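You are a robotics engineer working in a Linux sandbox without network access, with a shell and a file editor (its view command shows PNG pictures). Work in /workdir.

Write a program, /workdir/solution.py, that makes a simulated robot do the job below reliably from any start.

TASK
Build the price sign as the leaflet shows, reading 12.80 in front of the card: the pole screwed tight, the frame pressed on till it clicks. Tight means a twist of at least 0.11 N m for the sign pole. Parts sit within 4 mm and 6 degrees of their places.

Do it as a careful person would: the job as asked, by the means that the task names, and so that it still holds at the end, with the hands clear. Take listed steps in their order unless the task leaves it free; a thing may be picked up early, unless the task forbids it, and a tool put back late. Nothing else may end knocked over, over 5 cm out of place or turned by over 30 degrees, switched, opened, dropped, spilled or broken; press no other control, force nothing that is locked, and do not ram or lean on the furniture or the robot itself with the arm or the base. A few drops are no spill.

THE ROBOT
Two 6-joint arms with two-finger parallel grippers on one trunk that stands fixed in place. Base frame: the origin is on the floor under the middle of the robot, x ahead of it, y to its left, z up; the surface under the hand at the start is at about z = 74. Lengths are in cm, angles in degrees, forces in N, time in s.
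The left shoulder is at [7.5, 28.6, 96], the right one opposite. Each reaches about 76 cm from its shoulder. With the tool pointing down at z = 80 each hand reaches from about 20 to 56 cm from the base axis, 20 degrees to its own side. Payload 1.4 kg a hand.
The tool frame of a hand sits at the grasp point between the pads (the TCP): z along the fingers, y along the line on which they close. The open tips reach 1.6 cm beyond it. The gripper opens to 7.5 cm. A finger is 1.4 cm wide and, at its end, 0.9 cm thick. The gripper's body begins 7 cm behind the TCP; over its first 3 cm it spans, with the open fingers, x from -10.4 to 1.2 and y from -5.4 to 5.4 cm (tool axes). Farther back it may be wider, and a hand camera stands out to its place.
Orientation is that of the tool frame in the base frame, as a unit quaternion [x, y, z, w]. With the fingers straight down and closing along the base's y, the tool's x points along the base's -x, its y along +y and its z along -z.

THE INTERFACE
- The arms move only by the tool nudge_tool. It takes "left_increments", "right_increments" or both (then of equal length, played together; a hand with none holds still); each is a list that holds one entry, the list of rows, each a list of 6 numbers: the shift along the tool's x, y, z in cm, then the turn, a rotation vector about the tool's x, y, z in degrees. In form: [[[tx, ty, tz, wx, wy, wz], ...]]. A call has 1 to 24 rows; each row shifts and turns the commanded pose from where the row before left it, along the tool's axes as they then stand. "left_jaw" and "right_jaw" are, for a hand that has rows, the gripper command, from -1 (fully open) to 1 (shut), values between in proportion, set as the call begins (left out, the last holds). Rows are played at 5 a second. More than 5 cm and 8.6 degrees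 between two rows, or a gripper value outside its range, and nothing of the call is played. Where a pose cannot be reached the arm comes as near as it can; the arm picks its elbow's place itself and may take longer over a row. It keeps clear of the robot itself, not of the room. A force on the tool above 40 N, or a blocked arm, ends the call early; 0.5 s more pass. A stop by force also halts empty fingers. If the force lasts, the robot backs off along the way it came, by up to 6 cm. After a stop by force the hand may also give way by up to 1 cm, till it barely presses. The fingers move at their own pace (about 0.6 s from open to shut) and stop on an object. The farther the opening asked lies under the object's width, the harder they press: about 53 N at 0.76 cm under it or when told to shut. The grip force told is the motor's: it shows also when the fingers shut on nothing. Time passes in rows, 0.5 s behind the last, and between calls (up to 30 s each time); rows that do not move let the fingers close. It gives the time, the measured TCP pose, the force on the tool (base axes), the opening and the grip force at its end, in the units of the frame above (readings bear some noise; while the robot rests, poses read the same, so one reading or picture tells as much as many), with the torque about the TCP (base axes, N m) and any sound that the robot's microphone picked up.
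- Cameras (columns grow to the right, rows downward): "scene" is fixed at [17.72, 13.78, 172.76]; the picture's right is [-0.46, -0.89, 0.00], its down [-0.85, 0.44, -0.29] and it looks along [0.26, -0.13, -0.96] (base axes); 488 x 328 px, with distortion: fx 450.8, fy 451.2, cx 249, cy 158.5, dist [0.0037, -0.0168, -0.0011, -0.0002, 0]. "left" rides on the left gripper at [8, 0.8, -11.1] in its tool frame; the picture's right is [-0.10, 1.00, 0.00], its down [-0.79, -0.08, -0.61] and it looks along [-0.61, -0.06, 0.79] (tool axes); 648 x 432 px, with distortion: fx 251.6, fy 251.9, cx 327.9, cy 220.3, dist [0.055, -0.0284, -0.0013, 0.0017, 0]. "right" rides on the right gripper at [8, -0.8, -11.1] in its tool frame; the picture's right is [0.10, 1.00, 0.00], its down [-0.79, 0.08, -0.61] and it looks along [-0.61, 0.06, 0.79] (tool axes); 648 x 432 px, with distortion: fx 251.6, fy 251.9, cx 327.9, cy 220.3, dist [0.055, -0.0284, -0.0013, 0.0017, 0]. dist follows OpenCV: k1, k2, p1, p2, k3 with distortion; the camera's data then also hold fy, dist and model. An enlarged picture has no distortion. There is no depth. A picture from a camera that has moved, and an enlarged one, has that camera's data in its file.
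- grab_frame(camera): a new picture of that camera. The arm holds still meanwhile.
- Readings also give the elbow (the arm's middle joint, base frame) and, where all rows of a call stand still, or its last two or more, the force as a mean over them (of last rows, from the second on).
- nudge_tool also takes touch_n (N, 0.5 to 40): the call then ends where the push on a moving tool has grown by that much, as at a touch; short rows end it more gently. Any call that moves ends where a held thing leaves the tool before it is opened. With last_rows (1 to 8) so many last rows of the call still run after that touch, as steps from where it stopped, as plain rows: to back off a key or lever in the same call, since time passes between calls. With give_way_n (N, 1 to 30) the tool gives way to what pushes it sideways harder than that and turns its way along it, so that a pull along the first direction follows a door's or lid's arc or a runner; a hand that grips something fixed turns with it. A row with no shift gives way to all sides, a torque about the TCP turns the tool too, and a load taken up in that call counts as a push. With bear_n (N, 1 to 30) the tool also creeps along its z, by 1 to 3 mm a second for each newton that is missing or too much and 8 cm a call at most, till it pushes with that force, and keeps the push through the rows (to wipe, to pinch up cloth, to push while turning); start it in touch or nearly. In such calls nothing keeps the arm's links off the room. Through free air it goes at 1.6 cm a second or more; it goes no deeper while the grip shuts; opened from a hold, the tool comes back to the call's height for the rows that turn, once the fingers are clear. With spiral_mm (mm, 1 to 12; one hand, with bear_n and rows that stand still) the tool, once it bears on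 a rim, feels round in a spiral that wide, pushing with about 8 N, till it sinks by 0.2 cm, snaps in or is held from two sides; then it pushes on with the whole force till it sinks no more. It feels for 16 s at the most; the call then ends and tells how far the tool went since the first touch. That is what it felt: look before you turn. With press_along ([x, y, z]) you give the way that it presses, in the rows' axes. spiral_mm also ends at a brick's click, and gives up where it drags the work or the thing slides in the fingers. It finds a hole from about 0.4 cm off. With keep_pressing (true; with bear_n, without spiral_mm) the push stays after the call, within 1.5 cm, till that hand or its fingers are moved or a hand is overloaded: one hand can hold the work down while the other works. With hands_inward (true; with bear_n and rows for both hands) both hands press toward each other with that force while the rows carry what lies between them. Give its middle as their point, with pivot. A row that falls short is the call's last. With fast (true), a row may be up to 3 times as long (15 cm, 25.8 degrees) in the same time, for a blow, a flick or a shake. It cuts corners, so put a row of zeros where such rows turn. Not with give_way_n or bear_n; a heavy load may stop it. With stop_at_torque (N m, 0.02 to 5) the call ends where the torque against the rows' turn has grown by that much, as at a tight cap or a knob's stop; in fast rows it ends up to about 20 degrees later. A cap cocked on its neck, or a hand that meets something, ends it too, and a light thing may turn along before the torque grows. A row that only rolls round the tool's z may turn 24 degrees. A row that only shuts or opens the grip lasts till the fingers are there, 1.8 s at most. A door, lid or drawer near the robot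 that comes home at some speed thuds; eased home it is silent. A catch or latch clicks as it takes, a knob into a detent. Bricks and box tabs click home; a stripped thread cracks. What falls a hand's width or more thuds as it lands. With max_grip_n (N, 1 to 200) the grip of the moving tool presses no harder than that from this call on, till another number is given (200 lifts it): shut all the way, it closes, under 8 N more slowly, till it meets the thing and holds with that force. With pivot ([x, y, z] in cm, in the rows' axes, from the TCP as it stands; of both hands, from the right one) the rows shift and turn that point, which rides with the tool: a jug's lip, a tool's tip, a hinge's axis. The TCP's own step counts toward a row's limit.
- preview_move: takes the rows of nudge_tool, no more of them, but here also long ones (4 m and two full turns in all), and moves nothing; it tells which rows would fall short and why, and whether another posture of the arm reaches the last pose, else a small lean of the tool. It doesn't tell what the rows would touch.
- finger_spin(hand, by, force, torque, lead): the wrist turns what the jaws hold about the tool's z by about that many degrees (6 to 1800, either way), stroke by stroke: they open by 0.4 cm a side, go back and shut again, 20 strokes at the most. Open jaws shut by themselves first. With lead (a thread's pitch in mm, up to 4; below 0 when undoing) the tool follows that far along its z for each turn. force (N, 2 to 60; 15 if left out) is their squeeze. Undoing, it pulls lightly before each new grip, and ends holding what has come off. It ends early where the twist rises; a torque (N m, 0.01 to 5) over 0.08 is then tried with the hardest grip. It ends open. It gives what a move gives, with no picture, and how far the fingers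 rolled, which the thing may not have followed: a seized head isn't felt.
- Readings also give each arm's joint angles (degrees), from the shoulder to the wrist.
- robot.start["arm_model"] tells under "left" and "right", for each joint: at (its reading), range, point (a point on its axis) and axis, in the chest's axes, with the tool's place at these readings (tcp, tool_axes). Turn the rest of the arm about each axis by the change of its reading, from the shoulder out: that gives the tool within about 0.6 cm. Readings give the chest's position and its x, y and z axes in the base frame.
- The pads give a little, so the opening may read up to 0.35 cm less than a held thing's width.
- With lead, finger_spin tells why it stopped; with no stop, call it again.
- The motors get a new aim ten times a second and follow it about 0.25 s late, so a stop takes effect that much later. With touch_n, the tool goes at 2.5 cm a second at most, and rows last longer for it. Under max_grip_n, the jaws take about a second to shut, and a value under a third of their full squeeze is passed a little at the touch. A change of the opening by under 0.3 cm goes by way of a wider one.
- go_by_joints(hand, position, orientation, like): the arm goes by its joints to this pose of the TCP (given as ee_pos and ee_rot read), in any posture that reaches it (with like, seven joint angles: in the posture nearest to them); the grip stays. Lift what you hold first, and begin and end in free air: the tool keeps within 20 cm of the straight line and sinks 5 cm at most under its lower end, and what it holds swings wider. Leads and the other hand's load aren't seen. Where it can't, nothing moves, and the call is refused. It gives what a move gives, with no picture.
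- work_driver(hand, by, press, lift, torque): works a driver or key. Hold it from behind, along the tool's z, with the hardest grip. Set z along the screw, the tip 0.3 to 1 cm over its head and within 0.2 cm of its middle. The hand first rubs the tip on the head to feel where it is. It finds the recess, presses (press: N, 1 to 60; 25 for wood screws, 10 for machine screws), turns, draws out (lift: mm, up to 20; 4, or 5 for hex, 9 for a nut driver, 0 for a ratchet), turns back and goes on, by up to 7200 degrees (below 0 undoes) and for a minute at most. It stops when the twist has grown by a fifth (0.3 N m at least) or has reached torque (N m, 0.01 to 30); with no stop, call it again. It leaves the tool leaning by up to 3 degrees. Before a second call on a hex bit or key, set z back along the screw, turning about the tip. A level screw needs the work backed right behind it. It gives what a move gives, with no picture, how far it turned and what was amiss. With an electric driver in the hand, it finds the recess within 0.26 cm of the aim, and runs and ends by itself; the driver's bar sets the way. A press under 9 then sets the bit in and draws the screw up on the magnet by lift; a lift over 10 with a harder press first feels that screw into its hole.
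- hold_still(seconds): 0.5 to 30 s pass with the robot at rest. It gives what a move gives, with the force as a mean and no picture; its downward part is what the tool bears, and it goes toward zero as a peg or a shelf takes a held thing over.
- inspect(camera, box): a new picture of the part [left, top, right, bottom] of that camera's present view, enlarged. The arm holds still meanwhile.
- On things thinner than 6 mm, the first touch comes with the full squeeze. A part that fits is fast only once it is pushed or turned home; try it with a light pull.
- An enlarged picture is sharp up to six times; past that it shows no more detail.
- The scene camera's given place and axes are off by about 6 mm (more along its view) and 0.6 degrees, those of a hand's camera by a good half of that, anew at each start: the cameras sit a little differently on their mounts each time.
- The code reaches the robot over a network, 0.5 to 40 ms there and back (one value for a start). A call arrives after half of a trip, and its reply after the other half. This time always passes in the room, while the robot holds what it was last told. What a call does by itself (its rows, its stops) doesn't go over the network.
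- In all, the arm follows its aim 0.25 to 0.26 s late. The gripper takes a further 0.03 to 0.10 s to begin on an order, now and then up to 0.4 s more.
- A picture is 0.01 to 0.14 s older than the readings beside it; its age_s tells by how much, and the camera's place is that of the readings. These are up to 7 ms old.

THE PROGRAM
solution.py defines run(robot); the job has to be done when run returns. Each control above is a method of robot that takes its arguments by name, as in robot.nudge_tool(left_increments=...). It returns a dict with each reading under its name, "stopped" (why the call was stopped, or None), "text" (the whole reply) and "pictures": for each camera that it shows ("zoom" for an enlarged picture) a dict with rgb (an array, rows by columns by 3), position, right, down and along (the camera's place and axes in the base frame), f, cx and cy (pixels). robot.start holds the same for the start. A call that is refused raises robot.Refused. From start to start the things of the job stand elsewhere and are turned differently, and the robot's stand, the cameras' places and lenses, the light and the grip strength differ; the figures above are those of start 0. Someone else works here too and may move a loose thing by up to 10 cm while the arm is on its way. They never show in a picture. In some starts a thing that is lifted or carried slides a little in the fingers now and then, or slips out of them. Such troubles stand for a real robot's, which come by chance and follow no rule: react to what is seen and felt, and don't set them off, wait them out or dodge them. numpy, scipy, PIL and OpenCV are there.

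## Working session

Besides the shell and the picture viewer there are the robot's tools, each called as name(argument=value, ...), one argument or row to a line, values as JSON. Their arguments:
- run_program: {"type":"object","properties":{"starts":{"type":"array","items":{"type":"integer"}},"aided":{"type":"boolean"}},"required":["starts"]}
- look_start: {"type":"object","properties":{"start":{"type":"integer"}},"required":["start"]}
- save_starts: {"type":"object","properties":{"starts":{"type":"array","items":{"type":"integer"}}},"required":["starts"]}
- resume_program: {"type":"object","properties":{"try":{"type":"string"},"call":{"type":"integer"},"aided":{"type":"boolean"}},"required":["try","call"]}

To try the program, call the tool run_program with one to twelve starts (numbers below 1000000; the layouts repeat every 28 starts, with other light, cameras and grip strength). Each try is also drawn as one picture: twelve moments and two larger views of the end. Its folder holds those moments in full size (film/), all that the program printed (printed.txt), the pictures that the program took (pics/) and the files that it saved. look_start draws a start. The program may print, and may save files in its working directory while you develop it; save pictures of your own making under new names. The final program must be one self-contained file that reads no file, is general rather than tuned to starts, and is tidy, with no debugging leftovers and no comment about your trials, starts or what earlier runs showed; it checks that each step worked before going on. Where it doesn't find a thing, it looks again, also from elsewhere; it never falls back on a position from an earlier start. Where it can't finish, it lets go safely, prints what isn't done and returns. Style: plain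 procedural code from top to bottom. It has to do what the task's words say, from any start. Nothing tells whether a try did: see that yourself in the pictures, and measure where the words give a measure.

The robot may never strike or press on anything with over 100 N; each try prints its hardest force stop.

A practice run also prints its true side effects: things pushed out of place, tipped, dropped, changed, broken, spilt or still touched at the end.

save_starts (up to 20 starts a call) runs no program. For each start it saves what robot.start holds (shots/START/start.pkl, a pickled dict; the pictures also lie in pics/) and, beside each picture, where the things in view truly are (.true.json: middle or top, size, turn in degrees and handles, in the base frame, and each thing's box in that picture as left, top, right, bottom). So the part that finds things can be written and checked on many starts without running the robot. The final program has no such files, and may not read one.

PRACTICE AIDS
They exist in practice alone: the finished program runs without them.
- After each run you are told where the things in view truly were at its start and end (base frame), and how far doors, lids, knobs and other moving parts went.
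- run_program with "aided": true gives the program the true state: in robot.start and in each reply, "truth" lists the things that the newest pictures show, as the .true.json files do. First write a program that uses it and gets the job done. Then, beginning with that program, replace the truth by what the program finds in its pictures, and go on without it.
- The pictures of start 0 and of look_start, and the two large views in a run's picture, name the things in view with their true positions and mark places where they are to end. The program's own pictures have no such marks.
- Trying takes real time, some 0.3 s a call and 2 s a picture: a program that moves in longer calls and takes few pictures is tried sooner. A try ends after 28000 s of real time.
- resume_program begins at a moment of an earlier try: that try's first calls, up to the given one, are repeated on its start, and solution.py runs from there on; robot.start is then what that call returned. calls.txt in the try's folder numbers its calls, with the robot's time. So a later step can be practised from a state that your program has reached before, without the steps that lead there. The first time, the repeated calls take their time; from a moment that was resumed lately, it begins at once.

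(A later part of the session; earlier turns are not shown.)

```bash
cd /workdir && cat src/a_geom.py src/b_model.py src/c_fit.py src/d_arm.py src/e_parts.py
```

```text
import cv2
import numpy as np
from scipy.ndimage import gaussian_filter, gaussian_filter1d
from scipy.spatial import ConvexHull
from scipy.spatial.transform import Rotation

EX, EY, EZ = np.eye(3)


# ---------------------------------------------------------------- poses (4 x 4, cm and degrees)

def pose(position=(0, 0, 0), rotation=np.eye(3)):
    T = np.eye(4)
    T[:3, :3] = rotation
    T[:3, 3] = position
    return T


def turn(vector):
    return Rotation.from_rotvec(np.radians(vector)).as_matrix()


def turn_of(matrix):
    return np.degrees(Rotation.from_matrix(matrix).as_rotvec())


def shift(x=0.0, y=0.0, z=0.0):
    return pose((x, y, z))


def spin(x=0.0, y=0.0, z=0.0):
    return pose(rotation=turn((x, y, z)))


def stand(x, y, z, yaw=0.0):
    return pose((x, y, z), turn((0, 0, yaw)))


def inv(T):
    return pose(-T[:3, :3].T @ T[:3, 3], T[:3, :3].T)


def nudged(T, six):
    """T shifted and turned along its own axes."""
    return T @ pose(six[:3], turn(six[3:6]))


def moved(T, six):
    """T shifted and turned about its origin along the outer axes."""
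    return pose(T[:3, 3] + six[:3], turn(six[3:6]) @ T[:3, :3])


def between(A, B):
    """The six numbers for which moved(A, six) is B."""
    return np.r_[B[:3, 3] - A[:3, 3], turn_of(B[:3, :3] @ A[:3, :3].T)]


def apply(T, points):
    return np.asarray(points, float) @ T[:3, :3].T + T[:3, 3]


def norm(v):
    return float(np.linalg.norm(v))


def wrap(angle):
    return (angle + 180.0) % 360.0 - 180.0


def yaw_of(T):
    return float(np.degrees(np.arctan2(T[1, 0], T[0, 0])))


def angle_between(a, b):
    return float(np.degrees(np.arctan2(norm(np.cross(a, b)), np.dot(a, b))))


# ---------------------------------------------------------------- shapes
# A shape holds edge samples (point, direction, the normals of the two faces that meet there, which
# side is lighter when both faces or one face show), upright cylinders, and convex solids that hide things.

def new_shape():
    return {"edges": np.zeros((0, 14)), "tubes": [], "solids": []}


def add_edge(shape, a, b, n1, n2, both=0, alone=0, step=0.25, margin=0.08):
    a, b = np.array(a, float), np.array(b, float)
    length = norm(b - a)
    count = max(2, int(round(length / step)))
    along = (b - a) / length
    at = np.linspace(margin, length - margin, 2 * count + 1)[1::2]
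    rest = np.tile(np.r_[along, n1, n2, both, alone], (count, 1))
    shape["edges"] = np.vstack([shape["edges"], np.c_[a + at[:, None] * along, rest]])


def add_box(shape, low, high, tone=0, step=0.25, floor=True):
    ends = np.array([low, high], float)
    axes = np.eye(3)
    for k in range(3):
        i, j = [(2, 1), (2, 0), (0, 1)][k]
        for si in (0, 1):
            for sj in (0, 1):
                if not floor and i == 2 and si == 0:
                    continue
                a = ends[0].copy()
                a[i], a[j] = ends[si, i], ends[sj, j]
                b = a.copy()
                b[k] = ends[1, k]
                add_edge(shape, a, b, axes[i] * (2 * si - 1), axes[j] * (2 * sj - 1), 0, -tone, step)
    shape["solids"].append((np.vstack([axes, -axes]), np.r_[ends[1], -ends[0]]))


def add_opening(shape, x, y, z, length, width, step=0.25):
    for s in (-1, 1):
        add_edge(shape, (x - length / 2, y + s * width / 2, z), (x + length / 2, y + s * width / 2, z),
                 EZ, -s * EY, -1, -1, step)
        add_edge(shape, (x + s * length / 2, y - width / 2, z), (x + s * length / 2, y + width / 2, z),
                 EZ, -s * EX, -1, -1, step / 2)


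def add_ring(shape, radius, z, up, both=0, alone=0, step=0.25):
    t = np.linspace(0, 2 * np.pi, max(16, int(2 * np.pi * radius / step)), endpoint=False)
    out = np.c_[np.cos(t), np.sin(t), 0 * t]
    rest = np.tile([both, alone], (len(t), 1))
    ring = np.c_[out * radius + z * EZ, np.cross(EZ, out), np.tile(up * EZ, (len(t), 1)), out, rest]
    shape["edges"] = np.vstack([shape["edges"], ring])


def add_cylinder(shape, radius, z0, z1, tone=0, step=0.25, top=True, floor=True):
    if top:
        add_ring(shape, radius, z1, 1, 0, -tone, step)
    if floor:
        add_ring(shape, radius, z0, -1, 0, -tone, step)
    shape["tubes"].append((radius, z0, z1, -tone, step))
    t = np.linspace(0, 2 * np.pi, 24, endpoint=False)
    sides = np.c_[np.cos(t), np.sin(t), 0 * t]
    shape["solids"].append((np.vstack([sides, EZ, -EZ]), np.r_[np.full(24, radius * 0.99), z1, -z0]))


def hull_solid(points):
    planes = np.unique(np.round(ConvexHull(points).equations, 6), axis=0)
    return planes[:, :3], -planes[:, 3]


def hidden(points, eye, solid, slack=0.03):
    """Which of the points the convex solid hides from the eye."""
    A, b = solid
    room = (b - slack) - points @ A.T
    rate = (eye - points) @ A.T
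    rate[np.abs(rate) < 1e-9] = 1e-9
    t = room / rate
    enter = np.where(rate < 0, t, 0.0).max(axis=1)
    leave = np.where(rate > 0, t, 1.0).min(axis=1)
    return np.maximum(enter, 0.0) < np.minimum(leave, 1.0)


def shown_edges(shape, eye):
    """Points, directions, outward vectors, expected contrast and weights of the edges that face the eye."""
    E = shape["edges"]
    sight = eye - E[:, :3]
    sight /= np.linalg.norm(sight, axis=1)[:, None]
    c1, c2 = (E[:, 6:9] * sight).sum(1), (E[:, 9:12] * sight).sum(1)
    both = (c1 > 0) & (c2 > 0)
    sign = np.where(both, E[:, 12], E[:, 13])
    out = np.where(E[:, 12:13] != 0, E[:, 9:12], E[:, 6:9] + E[:, 9:12])
    weight = np.where(both & (sign == 0), 0.5, 1.0)
    keep = ((c1 > 0) | (c2 > 0)) & ~(both & (sign == 0) & (np.minimum(c1, c2) < 0.08))
    rows = [np.c_[E[:, :6], out, sign, weight][keep]]
    for radius, z0, z1, alone, step in shape["tubes"]:
        far = norm(eye[:2])
        if far > radius * 1.05:
            z = np.linspace(z0, z1, 2 * max(2, int((z1 - z0) / step)) + 1)[1::2]
            for s in (-1, 1):
                t = np.arctan2(eye[1], eye[0]) + s * np.arccos(radius / far)
                side = np.array([np.cos(t), np.sin(t), 0.0])
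                rest = np.tile(np.r_[EZ, side, alone, 1.0], (len(z), 1))
                rows.append(np.c_[side * radius + z[:, None] * EZ, rest])
    return np.vstack(rows)


# ---------------------------------------------------------------- fitting shapes to pictures

def make_view(picture):
    """A picture without distortion, with its camera's pose as read."""
    rgb = np.ascontiguousarray(picture["rgb"])
    f, cx, cy = picture["f"], picture["cx"], picture["cy"]
    if picture.get("dist") is not None:
        given = np.array([[f, 0, cx], [0, picture["fy"], cy], [0, 0, 1]])
        wanted = np.array([[f, 0, cx], [0, f, cy], [0, 0, 1]])
        maps = cv2.initUndistortRectifyMap(given, np.array(picture["dist"], float), None, wanted,
                                           rgb.shape[1::-1], cv2.CV_32FC1)
        rgb = cv2.remap(rgb, *maps, cv2.INTER_LINEAR, borderMode=cv2.BORDER_REPLICATE)
    u, _, v = np.linalg.svd(np.c_[picture["right"], picture["down"], picture["along"]])
    tones = cv2.GaussianBlur(np.log(rgb.astype(np.float32) + 16), (0, 0), 0.8)
    return {"rgb": rgb, "tones": tones, "f": f, "centre": np.array([cx, cy], float),
            "size": np.array(rgb.shape[1::-1]), "read": pose(picture["position"], u @ v)}


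def project(view, points):
    """Pixels of points given in the camera's frame."""
    return points[..., :2] / np.maximum(points[..., 2:], 0.5) * view["f"] + view["centre"]


def pixels_at(image, uv):
    uv = uv.astype(np.float32)
    return cv2.remap(image, uv[..., 0], uv[..., 1], cv2.INTER_LINEAR, borderMode=cv2.BORDER_REPLICATE)


def unhidden(points, bodies, own=None):
    """Which points (camera frame) no body hides. A body is a shape and its pose in the camera's frame."""
    keep = np.ones(len(points), bool)
    for k, (shape, T) in enumerate(bodies):
        back = inv(T)
        local = apply(back, points)
        for solid in shape["solids"]:
            if keep.any():
                keep[keep] = ~hidden(local[keep], back[:3, 3], solid, 0.03 if k == own else -0.03)
    return keep


def in_picture(view, points):
    uv = project(view, points)
    return (points[..., 2] > 3) & (uv > 4).all(-1) & (uv < view["size"] - 5).all(-1)


def edges_in_view(view, bodies, k):
    """The edge samples of body k that show, and how far each moves across itself when the body is nudged."""
    shape, T = bodies[k]
    R = T[:3, :3]
    rows = shown_edges(shape, inv(T)[:3, 3])
    rows = rows[in_picture(view, apply(T, rows[:, :3]))]
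    rows = rows[unhidden(apply(T, rows[:, :3]), bodies, k)]
    points = apply(T, rows[:, :3])
    uv = project(view, points)
    along = (project(view, points + 0.01 * rows[:, 3:6] @ R.T) - uv) * 100
    pace = np.linalg.norm(along, axis=1)
    normal = along[:, ::-1] * [1, -1] / np.maximum(pace, 1e-9)[:, None]
    depth = points[:, 2:]
    slope = np.c_[normal, -(normal * points[:, :2] / depth).sum(1)] * view["f"] / depth @ R
    sign = rows[:, 9] * np.sign((slope * rows[:, 6:9]).sum(1))
    weight = rows[:, 10] * np.clip(pace * depth[:, 0] / view["f"], 0, 1) * np.clip(pace / 16, 0.3, 1)
    keep = weight > 0.08
    return {"points": rows[keep, :3], "uv": uv[keep], "normal": normal[keep], "sign": sign[keep],
            "weight": weight[keep], "rate": np.c_[slope, np.radians(np.cross(rows[:, :3], slope))][keep]}


def edge_profiles(view, uv, normal, sign, reach):
    """Edge strength (0 to 1) across each sample, thinned to its peaks, and the peaks' exact places."""
    s = np.arange(-reach - 2, reach + 3, dtype=float)
    line = uv[:, None, :] + s[None, :, None] * normal[:, None, :]
    along = normal[:, None, ::-1] * [1, -1]
    tones = sum(pixels_at(view["tones"], line + t * along) for t in (-2.4, -1.2, 0, 1.2, 2.4)) / 5
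    slope = (tones[:, 2:] - tones[:, :-2]) / 2
    size = np.sqrt((slope ** 2).mean(2))
    size = np.where(slope.mean(2) * sign[:, None] < 0, 0.2 * size, size)
    left, mid, right = size[:, :-2], size[:, 1:-1], size[:, 2:]
    peak = (mid >= left) & (mid > right)
    place = s[2:-2] + np.where(peak, 0.5 * (left - right) / np.minimum(left - 2 * mid + right, -1e-9), 0)
    strength = mid ** 2 / (mid ** 2 + 0.022 ** 2) * (0.7 + 0.3 * np.minimum(mid / 0.2, 1))
    return np.where(peak, strength, 0.0), place


def fit(view, bodies, spread):
    """Lays the first bodies' edges on the picture's edges. Their nudges are spread @ z, with z expected to
    be standard normal. Gives z, its covariance, and for each of them the share of its edges found."""
    count, n = len(spread) // 6, spread.shape[1]
    spread = spread.reshape(count, 6, n)
    random = np.random.default_rng(0)
    z, cov, match, amount = np.zeros(n), np.eye(n), np.zeros(count), np.zeros(count)
    far = None
    for stage in range(5):
        now = [(shape, nudged(T, spread[k] @ z) if k < count else T) for k, (shape, T) in enumerate(bodies)]
        found = [edges_in_view(view, now, k) for k in range(count)]
        K = np.concatenate([np.full(len(e["uv"]), k) for k, e in enumerate(found)])
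        if len(K) < 6:
            break
        J = np.vstack([e["rate"] @ spread[k] for k, e in enumerate(found)])
        uv, normal, sign, W = (np.concatenate([e[key] for e in found]) for key in ("uv", "normal", "sign", "weight"))
        doubt = np.percentile(np.linalg.norm(J, axis=1), 85)
        far = int(np.clip(2.5 * doubt, 6, 70)) if far is None else max(4, int(far / 2.5))
        G, S = edge_profiles(view, uv, normal, sign, far)
        best = np.argsort(-G, axis=1)[:, :max(3, far // 3)]
        g, s = np.take_along_axis(G, best, 1), np.take_along_axis(S, best, 1)
        seeds, wide = [np.zeros(n)], max(1.2, far / 9)
        if stage == 0:
            soft = np.minimum(gaussian_filter1d(G, wide, axis=1) * wide * 2.5, 1)
            soft[:, [0, -1]] = 0
            some = random.permutation(len(J))[:400]
            steps = random.normal(size=(100 * far, n)) * random.uniform(0.2, 1.2, size=(100 * far, 1))
            at = np.clip(np.rint(steps @ J[some].T + far), 0, 2 * far).astype(int)
            seeds += list(steps[np.argsort(-(soft[some, at] @ W[some]))[:7]])
        top = -np.inf
        for step in seeds:
            for sigma in np.r_[np.geomspace(1.5 * wide, 1.0, 8), 1.0, 1.0]:
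                miss = s - (J @ step)[:, None]
                like = g * np.exp(-0.5 * (miss / sigma) ** 2)
                total = like.sum(1)
                trust = W * total / (total + 0.15) / sigma ** 2 * 0.25
                H = (J * trust[:, None]).T @ J + np.eye(n)
                step = step + np.linalg.solve(H, J.T @ (trust * (like * miss).sum(1) / (total + 1e-9)) - z - step)
            hit = (g * np.exp(-0.5 * ((s - (J @ step)[:, None]) / 1.5) ** 2)).max(1)
            worth = hit @ W - (z + step) @ (z + step)
            if worth > top:
                top, chosen, hits, information = worth, step, hit, H
        z, cov = z + chosen, np.linalg.inv(information)
        amount = np.bincount(K, W, count)
        match = np.bincount(K, W * hits, count) / np.maximum(amount, 1e-6)
        if far == 4:
            break
    return z, cov, match, amount

# ---------------------------------------------------------------- the arms' geometry

JOINTS = [0, 1, 3, 4, 5, 6]


def make_chain(model, chest):
    """The six joints of an arm in the base frame."""
    axes = np.array(model["axis"], float)[JOINTS] @ chest[:3, :3].T
    u, _, v = np.linalg.svd(np.array(model["tool_axes"], float).T)
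    return {"axes": axes / np.linalg.norm(axes, axis=1)[:, None],
            "points": apply(chest, np.array(model["point"])[JOINTS]),
            "at": np.array(model["at"], float)[JOINTS], "range": np.array(model["range"], float)[JOINTS],
            "tool": chest @ pose(model["tcp"], u @ v)}


def forward(chain, q):
    """The tool's pose at joint angles q, with a point on each joint's axis and each axis."""
    turns = turn(chain["axes"] * (q - chain["at"])[:, None])
    R, t = np.eye(3), np.zeros(3)
    points, axes = np.zeros((6, 3)), np.zeros((6, 3))
    for i in range(6):
        p = chain["points"][i]
        points[i], axes[i] = R @ p + t, R @ chain["axes"][i]
        R = R @ turns[i]
        t = points[i] - R @ p
    return pose(t, R) @ chain["tool"], points, axes


def jacobian(T, points, axes):
    """Shift (cm) and turn (degrees) of the tool for each degree of each joint."""
    return np.vstack([np.radians(np.cross(axes, T[:3, 3] - points)).T, axes.T])


def solve(chain, T, q, steps=40):
    """Joint angles within range that bring the tool nearest to T, and what is left (cm and degrees)."""
    scale = np.r_[1, 1, 1, 0.3, 0.3, 0.3]
    low, high = chain["range"].T
    q = np.clip(q, low, high)
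    for _ in range(steps):
        now, points, axes = forward(chain, q)
        miss = between(now, T) * scale
        if norm(miss) < 0.003:
            break
        J = jacobian(now, points, axes) * scale[:, None]
        for _ in range(3):
            step = np.linalg.solve(J.T @ J + (2e-4 + 2e-3 * min(norm(miss), 3)) * np.eye(6), J.T @ miss)
            stuck = ((q <= low) & (step < 0)) | ((q >= high) & (step > 0))
            if not stuck.any():
                break
            J[:, stuck] = 0
        if norm(step) < 0.005:
            break
        q = np.clip(q + step * min(1, 25 / np.abs(step).max()), low, high)
    return q, norm(between(forward(chain, q)[0], T) * scale)



# ---------------------------------------------------------------- the parts (X along, Y to the back, Z up)

TABLE = 74.0
FOOT_RADIUS, FOOT_TOP, BOSS_TOP, STUD_TOP = 6.0, 1.05, 2.0, 3.2
POLE_RADIUS, POLE_SHOULDER, POLE_TOP = 1.08, 9.02, 10.5
BAR_LOW, BAR_TOP, POCKET_FLOOR = 2.45, 4.5, 3.0
POCKETS, POCKET_Y, SLOT_Y = (-6.57, -2.67, 2.67, 6.57), -0.69, 0.9
TILE, CARD = (3.4, 0.6, 6.2), (16.4, 0.3, 12.0)
BOARD, RACK, EASEL = (12.0, 17.0, 1.2), (21.0, 10.4, 2.0), (18.5, 5.0, 2.5)
SLOTS = [(-7.8, -3.6), (-2.6, -3.6), (2.6, -3.6), (7.8, -3.6), (-5.2, 3.6), (0.0, 3.6), (5.2, 3.6)]


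def foot_shape():
    shape = new_shape()
    add_cylinder(shape, FOOT_RADIUS, 0, FOOT_TOP, -1)
    add_cylinder(shape, 1.6, FOOT_TOP, BOSS_TOP, floor=False)
    add_cylinder(shape, 0.38, BOSS_TOP, STUD_TOP - 0.1, 0, 0.15, top=False, floor=False)
    add_ring(shape, 0.3, STUD_TOP, 1, -1, -1, 0.1)
    return shape


def pole_shape():
    shape = new_shape()
    add_cylinder(shape, POLE_RADIUS, 0, POLE_SHOULDER, 0, 0.2)
    add_cylinder(shape, 0.5, POLE_SHOULDER, POLE_TOP - 0.1, 0, 0.15, top=False, floor=False)
    add_ring(shape, 0.5, POLE_SHOULDER, -1, 0, 0, 0.1)
    add_ring(shape, 0.37, POLE_TOP, 1, 0, 0, 0.1)
    return shape


def frame_shape():
    shape = new_shape()
    add_box(shape, (-8.8, -1.5, BAR_LOW), (8.8, 1.5, BAR_TOP), -1)
    add_box(shape, (-0.66, -0.99, BAR_TOP), (0.66, -0.4, 6.1), 0, 0.1, floor=False)
    add_cylinder(shape, 1.28, 0, BAR_LOW, top=False)
    for angle in range(0, 360, 15):
        out, along = turn((0, angle, 0))[:, [0, 2]].T
        dot = np.array([0, -1.04, 5.41]) + 0.51 * out
        add_edge(shape, dot - 0.06 * along, dot + 0.06 * along, -EY, out, -1, -1, margin=0)
    for x in POCKETS:
        add_opening(shape, x, POCKET_Y, BAR_TOP, 3.52, 0.68)
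    add_opening(shape, 0, SLOT_Y, BAR_TOP, 16.56, 0.38)
    return shape


def block_shape(size, tone=0, step=0.25):
    shape = new_shape()
    add_box(shape, (-size[0] / 2, -size[1] / 2, 0), (size[0] / 2, size[1] / 2, size[2]), tone, step)
    return shape


def finger_shape(side):
    """A finger's outline as its own hand's camera sees it, from the middle of its pad."""
    shape, mirror, toward = new_shape(), np.array([1, side, 1.0]), (0.6, 0, -0.8)
    tip, rim, heel, root = (0.66, 0, 1.52), (0.66, 0.27, 1.52), (-0.72, 0, 1.43), (-5.03, 0.16, -3.96)
    knee, back = (0.67, 0.74, -1.16), (0.69, 2.1, -4.46)
    for a, b, out, step in ((tip, rim, (0.8, 0, 0.6), 0.04), (tip, heel, -EY, 0.15), (heel, root, -EY, 0.3),
                            (rim, knee, EY, 0.15), (knee, back, EY, 0.25)):
        add_edge(shape, a * mirror, b * mirror, toward, out * mirror, 1, 1, step, 0.03)
    for corners in ([tip, rim, heel, (-0.72, 0.27, 1.43), knee, (0.67, 0, -1.16), (-2.8, 0, -1.16), (-2.8, 0.74, -1.16)],
                    [knee, (0.67, 0, -1.16), (-2.8, 0, -1.16), (-2.8, 0.74, -1.16),
                     (0.7, 0, -7), (0.7, 3.1, -7), (-7.5, 0, -7), (-7.5, 3.1, -7)]):
        normals, offsets = hull_solid(np.array(corners) * mirror)
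        shape["solids"].append((normals, offsets + 0.025))
    return shape


def palm_shape():
    shape = new_shape()
    shape["solids"].append((np.vstack([np.eye(3), -np.eye(3)]), np.array([1.2, 5.8, -6.3, 10.4, 5.8, 22])))
    return shape
```

```bash
cd /workdir && cat src/f_world.py src/g_move.py
```

```text
# ---------------------------------------------------------------- what the robot knows
# Arm bases, joint offsets, hands, cameras and things are nodes of a tree. Each has a pose in its parent's
# frame and six error numbers. One Kalman filter over all of them calibrates the arms while it finds the things.

HANDS = ("left", "right")
HAND_PARTS = [hand + part for hand in HANDS for part in ("", " finger -1", " finger 1")]
PLAY = np.array([0.1, 0.1, 0.1, 0.2, 0.2, 0.2])
FIXED = (0, 0, 0, 0, 0, 0)


def add_node(w, name, parent, T, spread, shape=None, axes=None):
    old = w["nodes"].get(name)
    if old is None:
        w["cov"] = np.pad(w["cov"], (0, 6))
    at = old["at"] if old else slice(len(w["cov"]) - 6, len(w["cov"]))
    w["nodes"][name] = {"parent": parent, "pose": T, "at": at, "shape": shape}
    w["cov"][at, :] = w["cov"][:, at] = 0
    loosen(w, name, spread, axes)


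def loosen(w, name, spread, axes=None):
    """Adds doubt along and about the node's own axes, or those of a pose in its parent's frame."""
    node = w["nodes"][name]
    root = np.diag(spread)
    if axes is not None:
        root = np.linalg.solve(twist_map(inv(axes) @ node["pose"]), root)
    w["cov"][node["at"], node["at"]] += root @ root.T


def twist_map(T):
    """Turns a nudge along T's own axes into a shift and turn about the base frame's origin."""
    R = T[:3, :3]
    return np.block([[R, np.radians(np.cross(T[:3, 3], R.T).T)], [np.zeros((3, 3)), R]])


def traced(w, name):
    """A node's pose in the base frame, and how each error number moves it."""
    if name is None:
        return np.eye(4), np.zeros((6, len(w["cov"])))
    node = w["nodes"][name]
    T, G = traced(w, node["parent"])
    if "offsets" in node:
        tool, points, axes = forward(node["chain"], node["q"] + node["offsets"])
        T = T @ node["pose"]
        axes = axes @ T[:3, :3].T
        G[:, node["at"]] = np.c_[np.radians(np.cross(apply(T, points), axes)), axes].T
        return T @ tool, G
    T = T @ node["pose"]
    G[:, node["at"]] = twist_map(T)
    return T, G


def lineage(w, name):
    """A node and all that it rides on."""
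    return [] if name is None else [name] + lineage(w, w["nodes"][name]["parent"])


def known(w):
    """All that has a shape and isn't lost."""
    return [name for name, node in w["nodes"].items()
            if node["shape"] and not any(w["nodes"][other].get("lost") for other in lineage(w, name))]


def things(w):
    return [name for name in known(w) if name not in HAND_PARTS]


def held_by(w, hand):
    return [name for name in things(w) if hand in lineage(w, name)]


def copy_of(w):
    return dict(w, nodes={name: dict(node) for name, node in w["nodes"].items()}, cov=w["cov"].copy())


def where(w, name):
    return traced(w, name)[0]


def relative(w, name, other):
    """A node's pose in another's frame, and how each error number nudges that pose."""
    (T, G), (U, H) = traced(w, name), traced(w, other)
    return inv(U) @ T, np.linalg.solve(twist_map(T), G - H)


def attach(w, name, parent, spread=FIXED):
    """From now on the thing rides on that parent."""
    node = w["nodes"][name]
    node["pose"], rate = relative(w, name, parent)
    F = np.eye(len(w["cov"]))
    F[node["at"]] = rate
    w["cov"], node["parent"] = F @ w["cov"] @ F.T, parent
    loosen(w, name, spread)


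def correct(w, change):
    for node in w["nodes"].values():
        if "offsets" in node:
            node["offsets"] = node["offsets"] + change[node["at"]]
        else:
            node["pose"] = nudged(node["pose"], change[node["at"]])


def insist(w, name, other, T, spread):
    """Takes in that a node lies at T in the other's frame, within that spread along its own axes."""
    now, rate = relative(w, name, other)
    miss = inv(now) @ T
    gain = w["cov"] @ rate.T @ np.linalg.inv(rate @ w["cov"] @ rate.T + np.diag(np.square(spread)))
    correct(w, gain @ np.r_[miss[:3, 3], turn_of(miss[:3, :3])])
    w["cov"] = w["cov"] - gain @ rate @ w["cov"]


def read_pose(reply, hand):
    return pose(reply[hand + "_ee_pos"], Rotation.from_quat(reply[hand + "_ee_rot"]).as_matrix())


def note(w, reply):
    """Takes in a reply's readings. A hand's play changes the more, the farther its joints have gone."""
    w["heard"] += str(reply.get("heard", ""))
    for hand in HANDS:
        joints, play = w["nodes"][hand + " joints"], w["nodes"][hand]
        q = solve(joints["chain"], read_pose(reply, hand), np.array(reply[hand + "_joint angles"])[JOINTS])[0]
        kept = np.exp(-np.abs(q - joints["q"]).max() / 50)
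        joints["q"] = q
        play["pose"] = nudged(np.eye(4), kept * between(np.eye(4), play["pose"]))
        w["cov"][play["at"], :] *= kept
        w["cov"][:, play["at"]] *= kept
        loosen(w, hand, PLAY * np.sqrt(1 - kept ** 2))
        w["gap"][hand] = reply[hand + "_finger_gap"]
        for side in (-1, 1):
            w["nodes"][f"{hand} finger {side}"]["pose"] = shift(y=side * w["gap"][hand] / 2)
    return reply


def rest(w, hand):
    """The arm's command is where the arm is, as at the start and after a stop."""
    joints = w["nodes"][hand + " joints"]
    w["arms"][hand] = {"aim": forward(joints["chain"], joints["q"])[0], "goal": joints["q"],
                       "slack": np.zeros(6), "push": np.zeros(3)}


def new_world(robot):
    start = robot.start
    w = {"robot": robot, "nodes": {}, "cov": np.zeros((0, 0)), "gap": {}, "lens": {}, "arms": {}, "heard": "",
         "failed": [], "stirred": False}
    chest = pose(start["chest position"], np.array(start["chest axes"], float).T)
    for hand in HANDS:
        chain = make_chain(start["arm_model"][hand], chest)
        root = shift(*chain["points"][0])
        add_node(w, hand + " base", None, root, (1.2, 1.2, 1.2, 0.8, 0.8, 0.8))
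        add_node(w, hand + " joints", hand + " base", inv(root), (1.8, 1.8, 1.8, 1.8, 1.8, 1.8))
        w["nodes"][hand + " joints"].update(chain=chain, q=chain["at"], offsets=np.zeros(6))
        add_node(w, hand, hand + " joints", np.eye(4), PLAY, palm_shape())
        w["lens"][hand] = make_view(start["pictures"][hand])
        mount = inv(read_pose(start, hand)) @ w["lens"][hand]["read"]
        add_node(w, hand + " camera", hand, mount, (0.25, 0.25, 0.45, 0.35, 0.35, 0.35))
        for side in (-1, 1):
            add_node(w, f"{hand} finger {side}", hand, np.eye(4), FIXED, finger_shape(side))
    w["lens"]["scene"] = make_view(start["pictures"]["scene"])
    add_node(w, "scene camera", None, w["lens"]["scene"]["read"], (0.6, 0.6, 1.2, 0.6, 0.6, 0.6))
    note(w, start)
    for hand in HANDS:
        rest(w, hand)
    return w


def fingers(hand):
    return [f"{hand} finger {side}" for side in (-1, 1)]


def take_view(w, camera, points=None, border=25):
    """With the arms at rest, a whole picture, or an enlarged one round these points."""
    if w["stirred"]:
        note(w, w["robot"].hold_still(seconds=0.5))
        w["stirred"] = False
    if points is None:
        view = make_view(w["robot"].grab_frame(camera=camera)["pictures"][camera])
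    else:
        lens = w["lens"][camera]
        uv = np.clip(project(lens, apply(inv(where(w, camera + " camera")), points)), 0, lens["size"])
        middle, size = (uv.max(0) + uv.min(0)) / 2, uv.max(0) - uv.min(0) + border
        size = lens["size"] * np.clip((size / lens["size"]).max(), 1 / 6, 1)
        low = np.clip(middle - size / 2, 0, lens["size"] - size)
        box = [int(v) for v in np.r_[low, low + size]]
        view = make_view(w["robot"].inspect(camera=camera, box=box)["pictures"]["zoom"])
    view["camera"] = camera + " camera"
    return view


def bodies_in(w, view, first=()):
    """All shapes with their poses in the camera's frame, the named ones first."""
    back = inv(where(w, view["camera"]))
    names = list(first) + [name for name in known(w) if name not in first]
    return [(w["nodes"][name]["shape"], back @ where(w, name)) for name in names]


def observe(w, view, names, least=0.4):
    """Fits the named things to the picture, and takes in those that match. Gives each one's match."""
    bodies = bodies_in(w, view, names)
    names = [name for k, name in enumerate(names) if edges_in_view(view, bodies, k)["weight"].sum() > 4]
    matches = {}
    while names:
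        rate = np.vstack([relative(w, name, view["camera"])[1] for name in names])
        noise = np.tile([0.015, 0.015, 0.015, 0.1, 0.1, 0.1], len(names))
        spread = np.linalg.cholesky(rate @ w["cov"] @ rate.T + np.diag(noise ** 2))
        z, cov, match, _ = fit(view, bodies_in(w, view, names), spread)
        matches.update(zip(names, match))
        if match.min() >= least:
            gain = np.linalg.solve(spread, rate @ w["cov"]).T
            correct(w, gain @ z)
            w["cov"] = w["cov"] - gain @ (np.eye(len(z)) - cov) @ gain.T
            break
        names = [name for name, share in zip(names, match) if share >= least]
    return matches


# ---------------------------------------------------------------- moving

STIFFNESS = np.array([80.0, 80, 80, 10, 10, 10])


def true_chain(w, hand):
    """The arm as calibrated so far: it turns joint readings into the hand's true pose."""
    joints = w["nodes"][hand + " joints"]
    chain, T = joints["chain"], where(w, hand + " base") @ joints["pose"]
    limits = chain["range"] + [[3, -3], [3, -3], [24, -3], [3, -3], [3, -3], [3, -3]]
    return {"axes": chain["axes"] @ T[:3, :3].T, "points": apply(T, chain["points"]), "range": limits,
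            "at": chain["at"] - joints["offsets"], "tool": T @ chain["tool"] @ w["nodes"][hand]["pose"]}


def joints_for(chain, T):
    """Joint readings for a pose of the hand, and by how much they miss it."""
    out = T[:3, 3] - 15 * T[:3, 2] - chain["points"][0]
    bearing = -np.degrees(np.arctan2(out[1], out[0]))
    return solve(chain, T, np.array([bearing, 25, 85, 45, 90, 0.0]))


def play(w, hand, path, pushes=None, jaw=None, **options):
    """Leads the hand through these joint readings. The soft joints are aimed beyond them by the slack that
    friction and sag take, and by what the pushes (N, base axes) bend them. Gives the last reply."""
    arm, chain = w["arms"][hand], w["nodes"][hand + " joints"]["chain"]
    pushes = np.zeros((len(path), 3)) if pushes is None else pushes
    aims = [arm["aim"]]
    for q, push in zip(path, pushes):
        bend = np.degrees(np.degrees(jacobian(*forward(chain, q))[:3].T @ push) / 100 / STIFFNESS)
        aims.append(forward(chain, q + arm["slack"] + bend)[0])
    rows = []
    for a, b in zip(aims, aims[1:]):
        way = between(a, b)
        count = int(max(norm(way[:3]) / 4.8, norm(way[3:]) / 8.4)) + 1
        steps = [moved(a, way * k / count) for k in range(count + 1)]
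        rows += [between(np.eye(4), inv(c) @ d).tolist() for c, d in zip(steps, steps[1:])]
    if jaw is not None:
        options[hand + "_jaw"] = float(np.clip(1 - jaw / 3.75, -1, 1))
    arm.update(aim=aims[-1], goal=path[-1], push=pushes[-1])
    w["stirred"] = True
    for k in range(0, len(rows), 24):
        reply = note(w, w["robot"].nudge_tool(**{hand + "_increments": [rows[k:k + 24]]}, **options))
        if reply["stopped"]:
            rest(w, hand)
            break
    return reply


def line(w, hand, T, step=1.0, push=(0, 0, 0), jaw=None, **options):
    """Straight to a pose, at so many cm (and four times as many degrees) a row."""
    chain, q, before = true_chain(w, hand), w["arms"][hand]["goal"], w["arms"][hand]["push"]
    now = forward(chain, q)[0]
    way, more = between(now, T), np.array(push) - before
    count = int(max(norm(way[:3]) / step, norm(way[3:]) / min(8, 4 * step), norm(more) / 3)) + 1
    shares = np.arange(1, count + 1) / count
    path = []
    for share in shares:
        q = solve(chain, moved(now, way * share), q)[0]
        path.append(q)
    return play(w, hand, path, before + shares[:, None] * more, jaw, **options)


def swing(w, hand, T, pace=1.0, jaw=None):
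    """To a pose by the joints, easing in and out."""
    chain, q0 = true_chain(w, hand), w["arms"][hand]["goal"]
    q1 = joints_for(chain, T)[0]
    w["arms"][hand]["slack"] *= 0.5
    for count in range(2, 200):
        t = np.linspace(0, 1, count + 1)
        path = q0 + (q1 - q0) * (0.6 * t + 0.4 * t * t * (3 - 2 * t))[:, None]
        poses = [forward(chain, q)[0] for q in path]
        steps = np.array([between(a, b) for a, b in zip(poses, poses[1:])])
        if max(np.linalg.norm(steps[:, :3], axis=1).max() / 4, np.linalg.norm(steps[:, 3:], axis=1).max() / 8) < pace:
            return play(w, hand, path[1:], None, jaw)


def settle(w, hand, T, within=0.08, tries=5):
    """Takes up what friction and sag have left, unless the hand is blocked. Gives the distance that remains."""
    arm, slack = w["arms"][hand], w["arms"][hand]["slack"]
    for _ in range(tries):
        miss = between(where(w, hand), T)
        if max(norm(miss[:3]), norm(miss[3:]) / 8) < within:
            break
        arm["slack"] = np.clip(arm["slack"] + arm["goal"] - w["nodes"][hand + " joints"]["q"], -3, 3)
        line(w, hand, T, 1.0, arm["push"])
    remaining = norm(between(where(w, hand), T)[:3])
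    if remaining > 0.7:
        arm["slack"] = slack
    return remaining


def set_jaw(w, hand, gap, **options):
    arm = w["arms"][hand]
    return play(w, hand, [arm["goal"]] * 3, [arm["push"]] * 3, gap, **options)


def pointing(position, heading=0.0, lean=0.0):
    """A hand with its fingers down, leaning so many degrees toward the heading; its camera trails."""
    return stand(*position, heading) @ spin(y=-lean) @ spin(y=180)


def hand_balls(gap):
    """Balls (middle and radius, in the tool's frame) that cover fingers, palm, wrist and camera."""
    balls = [(x, side * (gap / 2 + r - 0.2), z, r) for side in (-1, 1) for x, z, r in
             ((0, 1, 0.7), (0, -0.5, 0.7), (0, -2.3, 0.9), (-0.4, -4.6, 1.4), (-3.3, -4.4, 1.4), (-5.8, -5, 1.3),
              (-1.4, 0, 0.7), (-3, -1.1, 0.8), (-4.6, -2.2, 0.95), (-6.2, -3.2, 1.05), (-7.8, -4.1, 1.15),
              (-9.3, -4.9, 1.2))]
    balls += [(x, y, -8.5, 1.6) for x in (-0.3, -3, -6, -8.9) for y in (-4, -1.3, 1.3, 4)]
    balls += [(-4.4, 0, -13, 4), (-4.4, 0, -19, 4), (8.7, 0, -11.9, 2.4), (5.5, 0, -12, 1.5), (2.5, 0, -12, 1.5)]
    return np.array(balls, float)


def obstacles(w, skip=()):
    """The solids of the table, the robot's beam and all things that no hand holds."""
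    solids = [(np.array([EZ]), np.array([TABLE])), (np.array([EX, EZ, -EZ]), np.array([15.0, 92.5, -87.0]))]
    for name, node in w["nodes"].items():
        if node["shape"] and name not in skip and lineage(w, name)[-1] not in ("left base", "right base"):
            T = where(w, name)
            solids += [(A @ T[:3, :3].T, b + A @ T[:3, :3].T @ T[:3, 3]) for A, b in node["shape"]["solids"]]
    return solids


def clearance(solids, middles, radii):
    return min(((middles @ A.T - b).max(1) - radii).min() for A, b in solids)


def arm_clearance(solids, chain, q, balls):
    """How far the hand's balls, the wrist's outer motor and the forearm stay from the solids."""
    T, points, axes = forward(chain, q)
    outward = np.cross(axes[5], np.cross(points[4] - points[5], axes[5]))
    arm = [points[4] + 0.6 * outward] + [points[3] + t * (points[2] - points[3]) for t in (0, 0.25, 0.5)]
    return clearance(solids, np.vstack([apply(T, balls[:, :3]), arm]), np.r_[balls[:, 3], np.full(len(arm), 4.5)])


def strain(chain, T, solids=None, balls=None):
    """0 for an easy posture, growing toward the joints' limits and near the solids, and large beyond reach."""
    q, miss = joints_for(chain, T)
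    room = np.minimum(q - chain["range"][:, 0], chain["range"][:, 1] - q)
    cramped = max(0, 0.8 - arm_clearance(solids, chain, q, balls)) if solids else 0
    return 40 * miss + 4 * cramped + np.sum(np.maximum(1 - room / [10, 10, 20, 8, 10, 8], 0) ** 2)


def travel(w, hand, T, jaw=None):
    """Through free air to a pose, by way of higher ones where something is in the way."""
    chain, solids, now = true_chain(w, hand), obstacles(w), where(w, hand)
    balls = hand_balls(max(w["gap"][hand], jaw or 0))
    for name in held_by(w, hand):
        points = apply(relative(w, name, hand)[0], w["nodes"][name]["shape"]["edges"][::3, :3])
        balls = np.vstack([balls, np.c_[points, np.full(len(points), 0.1)]])
    ends = (w["nodes"][hand + " joints"]["q"], joints_for(chain, T)[0])
    enough = min([2.0] + [arm_clearance(solids, chain, q, balls) - 0.3 for q in ends])
    best = (-np.inf, [T])
    for height in (0, 86, 89, 92, 95, 98, 101, 104):
        stops = [shift(z=height - U[2, 3]) @ U for U in (now, T) if U[2, 3] < height - 0.5] + [T]
        qs = [w["arms"][hand]["goal"]] + [joints_for(chain, U)[0] for U in stops]
        room = min(arm_clearance(solids, chain, a + (b - a) * t, balls)
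                   for a, b in zip(qs, qs[1:]) for t in np.linspace(0, 1, int(np.abs(b - a).max() / 3) + 2))
        if room > best[0] + 0.1:
            best = (room, stops)
        if room >= enough:
            break
    for U in best[1]:
        swing(w, hand, U, 0.6 if held_by(w, hand) else 1.0, jaw)
    if np.abs(w["nodes"][hand + " joints"]["q"] - w["arms"][hand]["goal"]).max() > 3.5:
        rest(w, hand)
        swing(w, hand, T, 0.5)
```

```bash
cd /workdir && cat src/h_find.py
```

```text
# ---------------------------------------------------------------- finding things

ON_TABLE = (0.9, 0.9, 0.03, 0.1, 0.1, 4.5)
GRID = np.stack(np.meshgrid(np.arange(2, 84, 0.5), np.arange(-64, 64, 0.5), indexing="ij"), -1)


def colours(view):
    """Maps of wood, of the red and yellow print, and of dark grey, in steps of about 1."""
    def above(values, low, high):
        return np.clip((values - low) / (high - low), 0, 1)

    r, g, b = np.moveaxis(view["tones"], 2, 0)
    warm, green = r - b, g - (r + b) / 2
    warm -= np.median(warm[np.abs(warm) < 0.3])
    printed = above(warm, 0.3, 0.5) * above(np.abs(green - 0.05), 0.1, 0.2)
    wood = above(warm, 0.2, 0.38) * (1 - printed)
    return {"wood": wood, "print": printed, "dark": -(r + g + b) / 3 / 0.45 - wood - printed}


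def rim_pairs(length, width, z, reach):
    """For each side of a rectangle, pairs of points just inside and just outside."""
    x, y = max(length / 2 - reach, 0), max(width / 2 - reach, 0)
    return [side for s in (-1, 1) for side in (
        [((t, s * y, z), (t, s * (width / 2 + reach), z)) for t in np.linspace(-x, x, int(length / 2))],
        [((s * x, t, z), (s * (length / 2 + reach), t, z)) for t in np.linspace(-y, y, int(width / 2))])]


def likely_places(w, view, colour, sides, yaws, near, radius):
    """The places (x, y, yaw) near a point where the pairs' first points have that colour more than the second."""
    back = inv(where(w, view["camera"]))
    image = cv2.GaussianBlur(colours(view)[colour], (0, 0), view["f"] / 200)
    hands = bodies_in(w, view, HAND_PARTS)[:len(HAND_PARTS)]
    layers = {}
    for z in np.unique(np.vstack(sides)[..., 2].round(2)):
        points = apply(back, np.dstack([GRID, np.full(GRID.shape[:2], TABLE + z)]))
        shows = in_picture(view, points)
        shows[shows] = unhidden(points[shows], hands)
        layers[z] = np.where(shows, pixels_at(image, project(view, points)), np.nan)
    grid = GRID[28:-28, 28:-28]
    shares = np.zeros((len(yaws), len(sides)) + grid.shape[:2], np.float32)
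    for k, n in np.ndindex(shares.shape[:2]):
        for pair in apply(spin(z=yaws[k]), sides[n]):
            inside, outside = (layers[z][i:i + grid.shape[0], j:j + grid.shape[1]] for (i, j), z in
                               zip(np.rint(2 * pair[:, :2]).astype(int) + 28, pair[:, 2].round(2)))
            shares[k, n] += np.nan_to_num(np.clip(inside - outside, -0.5, 1)) / len(sides[n])
    scores = gaussian_filter(0.7 * shares.mean(1) + 0.3 * shares.min(1), (0, 1, 1))
    scores *= np.linalg.norm(grid - near[:2], axis=2) < radius
    places, least = [], max(0.4, scores.max() - 0.15)
    while scores.max() > least and len(places) < 3:
        k, i, j = np.unravel_index(scores.argmax(), scores.shape)
        places.append((*grid[i, j], yaws[k]))
        say('coarse', colour, places[-1][0], places[-1][1], yaws[k], '%.2f' % scores.max())
        scores[:, max(i - 8, 0):i + 9, max(j - 8, 0):j + 9] = 0
    return places


def frame_postures(x, y, yaw):
    """The frame with its bar at that place: upright or on either side, and either way round."""
    return [stand(x, y, TABLE + height, yaw + flip) @ spin(x=roll) @ shift(z=-3.5)
            for height, roll in ((4.1, 0), (1.7, 90), (1.7, -90)) for flip in (0, 180)]


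def guesses(w, view, name, near, radius):
    """Poses worth trying for a thing, from the picture's colours."""
    yaws = np.arange(-180, 0, 7.5)
    if name == "frame":
        places = likely_places(w, view, "dark", rim_pairs(17.6, 3, 3, 1.7), yaws, near, radius)
        return [T for place in places for T in frame_postures(*place)]
    if name == "foot":
        colour, yaws = "dark", [-90]
        sides = [[apply(spin(z=a + b), [(4.8, 0, 1), (7.4, 0, 1)]) for b in range(0, 90, 15)] for a in range(0, 360, 90)]
    elif name == "easel":
        colour = "print"
        sides = [[((s * 7, 0, z), (s * 10, 0, z)) for z in (4, 6, 8, 10)] for s in (-1, 1)]
        sides += [[((x, 0, z), (x, 0, beyond)) for x in np.linspace(-7, 7, 8)] for z, beyond in ((10, 15), (4, 0))]
    else:
        length, width, height = BOARD if name == "board" else RACK
        colour, sides = "wood", rim_pairs(length, width, height / 2, 1.3)
    return [stand(x, y, TABLE, yaw + flip) for x, y, yaw in likely_places(w, view, colour, sides, yaws, near, radius)
            for flip in ((0, 180) if name == "board" else (0,))]


def set_down(w, name, T):
    """Enters a thing at a guessed pose, with the parts that are still in it."""
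    if name == "foot":
        add_node(w, name, None, T, ON_TABLE[:5] + (0,), foot_shape())
    elif name == "frame":
        spread = (0.9, 0.9, 0.6, 1, 1, 4.5) if T[2, 2] > 0.7 else (0.9, 0.9, 0.4, 5, 3, 4.5)
        add_node(w, name, None, T, spread, frame_shape(), stand(*apply(T, 3.5 * EZ), yaw_of(T)))
    else:
        add_node(w, name, None, T, ON_TABLE, block_shape({"board": BOARD, "rack": RACK, "easel": EASEL}[name]))
    parts = {"board": [("pole", shift(0, -5, BOARD[2]), (0.1, 0.1, 0.05, 1, 1, 0), pole_shape())],
             "easel": [("card", shift(0, 0, 0.5), (0.06, 0.06, 0.03, 1.5, 0.3, 0.5), block_shape(CARD))],
             "rack": [(f"tile {k}", shift(x, y, 0.5), (0.06, 0.06, 0.03, 2, 0.7, 1), block_shape(TILE))
                      for k, (x, y) in enumerate(SLOTS)]}
    for part, U, spread, shape in parts.get(name, []):
        if part not in w["nodes"] or w["nodes"][part]["parent"] == name:
            add_node(w, part, name, U, spread, shape)


def family_match(w, name, matches):
    """How well a thing and the parts in it match."""
    mean = np.mean([share for other, share in matches.items() if name in lineage(w, other)] or [0])
    return (matches.get(name, mean) + mean) / 2


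def discover(w, view, name, poses, least=0.6):
    """Tries these poses for a thing. Of those where it shows and matches, takes the one that explains most edges."""
    best = (0, None)
    for T in poses:
        trial = copy_of(w)
        set_down(trial, name, T)
        share = family_match(trial, name, _observe(trial, view, with_parts(trial, name), 0))
        bodies = bodies_in(trial, view, [name] + HAND_PARTS)
        shape, U = bodies[0]
        rim = apply(U, shown_edges(shape, inv(U)[:3, 3])[:, :3])
        showing = np.mean(in_picture(view, rim) & unhidden(rim, bodies[1:1 + len(HAND_PARTS)]))
        worth = (share - 0.45) * edges_in_view(view, bodies, 0)["weight"].sum()
        say('try', name, '%.2f %.0f' % (share, worth), 'show %.2f' % showing, where(trial, name)[:3, 3], '%.0f' % yaw_of(where(trial, name)), where(trial, name)[:3, 2])
        if share > least and showing > 0.7 and worth > best[0]:
            best = (worth, trial)
    if best[1]:
        w.update(best[1])
    return bool(best[1])


def outline(w, name):
    return apply(where(w, name), w["nodes"][name]["shape"]["edges"][:, :3])


def around(point, radius):
    return point + radius * np.vstack([np.eye(3), -np.eye(3)])


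def with_parts(w, name):
    return [other for other in things(w) if name in lineage(w, other)]


def middle_of(w, name):
    return apply(where(w, name), 3.5 * EZ)


def take_in(w, view):
    """Fits all things to a picture. What shows but doesn't match well may have been turned or moved, and is
    sought again in the same picture. Gives each thing's match."""
    before = copy_of(w)
    matches = observe(w, view, things(w))
    for name in sorted(matches, key=matches.get):
        parent, share, doubting = w["nodes"][name]["parent"], matches.get(name, 1), copy_of(before)
        if (name, parent) == ("frame", "pole") and share < 0.68:
            loosen(doubting, name, (0, 0, 0.3, 0, 0, 7))
        elif parent is None and share < 0.6:
            loosen(doubting, name, (0.5, 0.5, 0, 0, 0, 0 if name == "foot" else 3), shift(*where(w, name)[:3, 3]))
        else:
            continue
        if edges_in_view(view, bodies_in(w, view, [name]), 0)["weight"].sum() < 12:
            continue
        trial = copy_of(doubting)
        again = _observe(trial, view, things(trial))
        say('REFIT', name, '%.2f %.2f' % (share, again.get(name, 0)), between(where(w, name), where(trial, name)))
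        if again.get(name, 0) > max(0.62, share + 0.09):
            w.update(trial)
            before, matches = doubting, again
        elif parent is None and name != "frame" and share < 0.5 and view["f"] < 300:
            trial = copy_of(before)
            if discover(trial, view, name, guesses(w, view, name, middle_of(w, name), 12), 0.68):
                say('MOVED', name, between(where(w, name), where(trial, name)))
                w.update(trial)
                before, matches = copy_of(w), observe(w, view, things(w))
    return matches


def look(w, hand, points=None):
    """Takes in a hand's view, enlarged round these points."""
    return take_in(w, take_view(w, hand, points))


def bearing(w, hand, point):
    way = point[:2] - where(w, hand + " base")[:2, 3]
    return float(np.degrees(np.arctan2(way[1], way[0])))


def view_from(w, hand, point, aside=0.0, distance=22):
    """Takes the hand to where its camera sees that point well, from a heading so many degrees aside."""
    chain, solids, balls = true_chain(w, hand), obstacles(w), hand_balls(7.5) + (0, 0, 0, 1.7)

    def cost(choice):
        T = pointing(point, *choice) @ shift(z=-distance)
        return (strain(chain, T, solids, balls) + max(0, 27 - T[0, 3])
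                + abs(choice[1] - 8) / 50 + abs(choice[0] - heading - aside) / 50)

    heading = bearing(w, hand, point)
    choices = [(heading + share * aside, lean) for share in (1, 0.5, 0) for lean in (-20, -10, 0, 10, 20, 30, 40, 50)]
    travel(w, hand, pointing(point, *min(choices, key=cost)) @ shift(z=-distance), 7.5)
    return take_view(w, hand)


def vantage(w, hand, point, aside=0.0, distance=22):
    view = view_from(w, hand, point, aside, distance)
    return view, take_in(w, view)


def stand_by(w, hand):
    """Takes the hand well aside, to where its camera watches the sign."""
    side = 1 if hand == "left" else -1
    foot = where(w, "foot")[:3, 3] if "foot" in w["nodes"] else np.array([40.0, 0, TABLE])
    T = pointing((31, foot[1] + 33 * side, 99), -22 * side, 42)
    if norm(between(where(w, hand), T)) > 4:
        travel(w, hand, T, None if held_by(w, hand) else 7.5)


def examine_frame(w, hand):
    """Settles where the frame is along its bar, whose pockets repeat, and which way round it is."""
    for distance, shifts in ((17, (0, -3.9, 3.9)), (13, (0,))):
        view = vantage(w, hand, middle_of(w, "frame"), 0, distance)[0]
        if len(shifts) == 1:
            view = take_view(w, hand, outline(w, "frame"))
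        T = where(w, "frame")
        others = [U for x in shifts for U in frame_postures(*apply(T, (x, 0, 3.5))[:2], yaw_of(T))]
        discover(w, view, "frame", [T] + others, 0.45)


def search(w, hand, name, near, radius):
    """Looks for a thing round a point, from one place after another. What it finds must also match from elsewhere."""
    last = [where(w, name)] if name in w["nodes"] else []
    least = 0.52 if name == "frame" else 0.6
    for x, y, aside in ((0, 0, 0), (-8, 0, -30), (8, 0, 30), (0, 10, -30), (0, -10, 30), (0, 0, 60), (0, 0, -60)):
        w["nodes"].get(name, {})["lost"] = True
        view = vantage(w, hand, np.array([near[0] + x, near[1] + y, TABLE]), aside)[0]
        if not discover(w, view, name, last + guesses(w, view, name, near, radius), least):
            continue
        if name == "frame":
            examine_frame(w, hand)
        matches = vantage(w, hand, np.r_[middle_of(w, name)[:2], TABLE], aside - 40 if aside > 0 else aside + 40, 19)[1]
        if family_match(w, name, matches) > least:
            return True
    w["nodes"].get(name, {})["lost"] = True
    return False


GLYPHS = """
......... ......... ......... .........
...###... ..+++++.. ..+++++.. ..####+..
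.+####... .+++++++. .++..+++. .+#+++#+.
.++.##... .++...++. .++...++. .##...##.
....##... ......++. .++...#+. .##...##.
....##... .....+#+. ..##+##.. +##...##.
....##... ....##+.. .+##+##+. +##...##.
....##... ..+##+... .##...##. .##...##.
....##... ..##+.... +##...##+ .##...##.
...+##... .##+..... +##...##. .##+.+#+.
.#######+ +######+. .##++##+. .+#####..
.+++++++. .++##+++. ..+++++.. ...+++...
......... ......... ......... .........
"""


def read_tiles(w):
    """Which tile bears each of the digits 1, 2, 8 and 0, or None."""
    rows = [row.split() for row in GLYPHS.strip().splitlines()]
    glyphs = [cv2.resize(np.float32([[".+#".index(c) for c in row[k]] for row in rows]), None, fx=3, fy=3)
              for k in range(4)]
    x, z = np.meshgrid(np.linspace(-1.6, 1.6, 33), np.linspace(6.2, 1.4, 49))
    face, likeness = np.dstack([x, np.full(x.shape, -TILE[1] / 2), z]), np.zeros((4, len(SLOTS)))
    for front, aside in ((4, 0), (5.5, 0), (4, -25), (4, 25)):
        travel(w, "right", where(w, "rack") @ pointing((0, -front, 21), 90 + aside, 10), 7.5)
        look(w, "right")
        view = take_view(w, "right", outline(w, "rack"))
        observe(w, view, things(w))
        for k in range(len(SLOTS)):
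            tones = pixels_at(view["tones"], project(view, apply(relative(w, f"tile {k}", view["camera"])[0], face)))
            likeness[:, k] = np.maximum(likeness[:, k], [
                cv2.matchTemplate(tones[..., 0] - tones[..., 1], glyph, cv2.TM_CCOEFF_NORMED).max() for glyph in glyphs])
        say('digits', likeness.argmax(1), likeness.max(1))
        if likeness.max(1).min() > 0.85:
            return [f"tile {k}" for k in likeness.argmax(1)]
    return None


def tie_arms(w):
    """Calibrates the right arm on what the left one has found: foot, frame and board must match in the same view."""
    foot = where(w, "foot")
    for aside in (0, -30, 30):
        view, best = view_from(w, "right", foot[:3, 3] - 4 * EY, aside), (0.68, None)
        for T in guesses(w, view, "foot", foot[:2, 3], 10):
            for yaw in (0, -5, 5):
                trial = copy_of(w)
                insist(trial, "foot", view["camera"], inv(where(w, view["camera"])) @ T @ spin(z=yaw), (1, 1, 2, 90, 90, 4))
                matches = _observe(trial, view, things(trial))
                share = np.mean([matches.get(name, 0.5) for name in ("foot", "frame", "board")])
                say('tie', yaw, '%.2f' % share, between(where(w, view["camera"]), where(trial, view["camera"])))
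                if share > best[0]:
                    best = (share, trial)
        if best[1]:
            w.update(best[1])
            return True
    return False


def survey(w):
    """Finds all the things of the job."""
    for hand in HANDS:
        tips = apply(where(w, hand), [(0, -4.6, 0), (0, 4.6, 0), (0, 0, 1.5), (0, 0, -3)])
        observe(w, take_view(w, hand, tips), fingers(hand))
    stand_by(w, "right")
    if not search(w, "left", "foot", np.array([41.0, 6.0]), 30):
        return False
    foot = where(w, "foot")[:2, 3]
    if not (search(w, "left", "frame", foot + (6, 20), 19) and search(w, "left", "board", foot + (-2, 21), 18)):
        return False
    stand_by(w, "left")
    if not tie_arms(w):
        return False
    if not (search(w, "right", "rack", foot + (-4, -21), 18) and search(w, "right", "easel", foot + (9, -22), 18)):
        return False
    w["tiles"] = read_tiles(w)
    return w["tiles"] is not None
```

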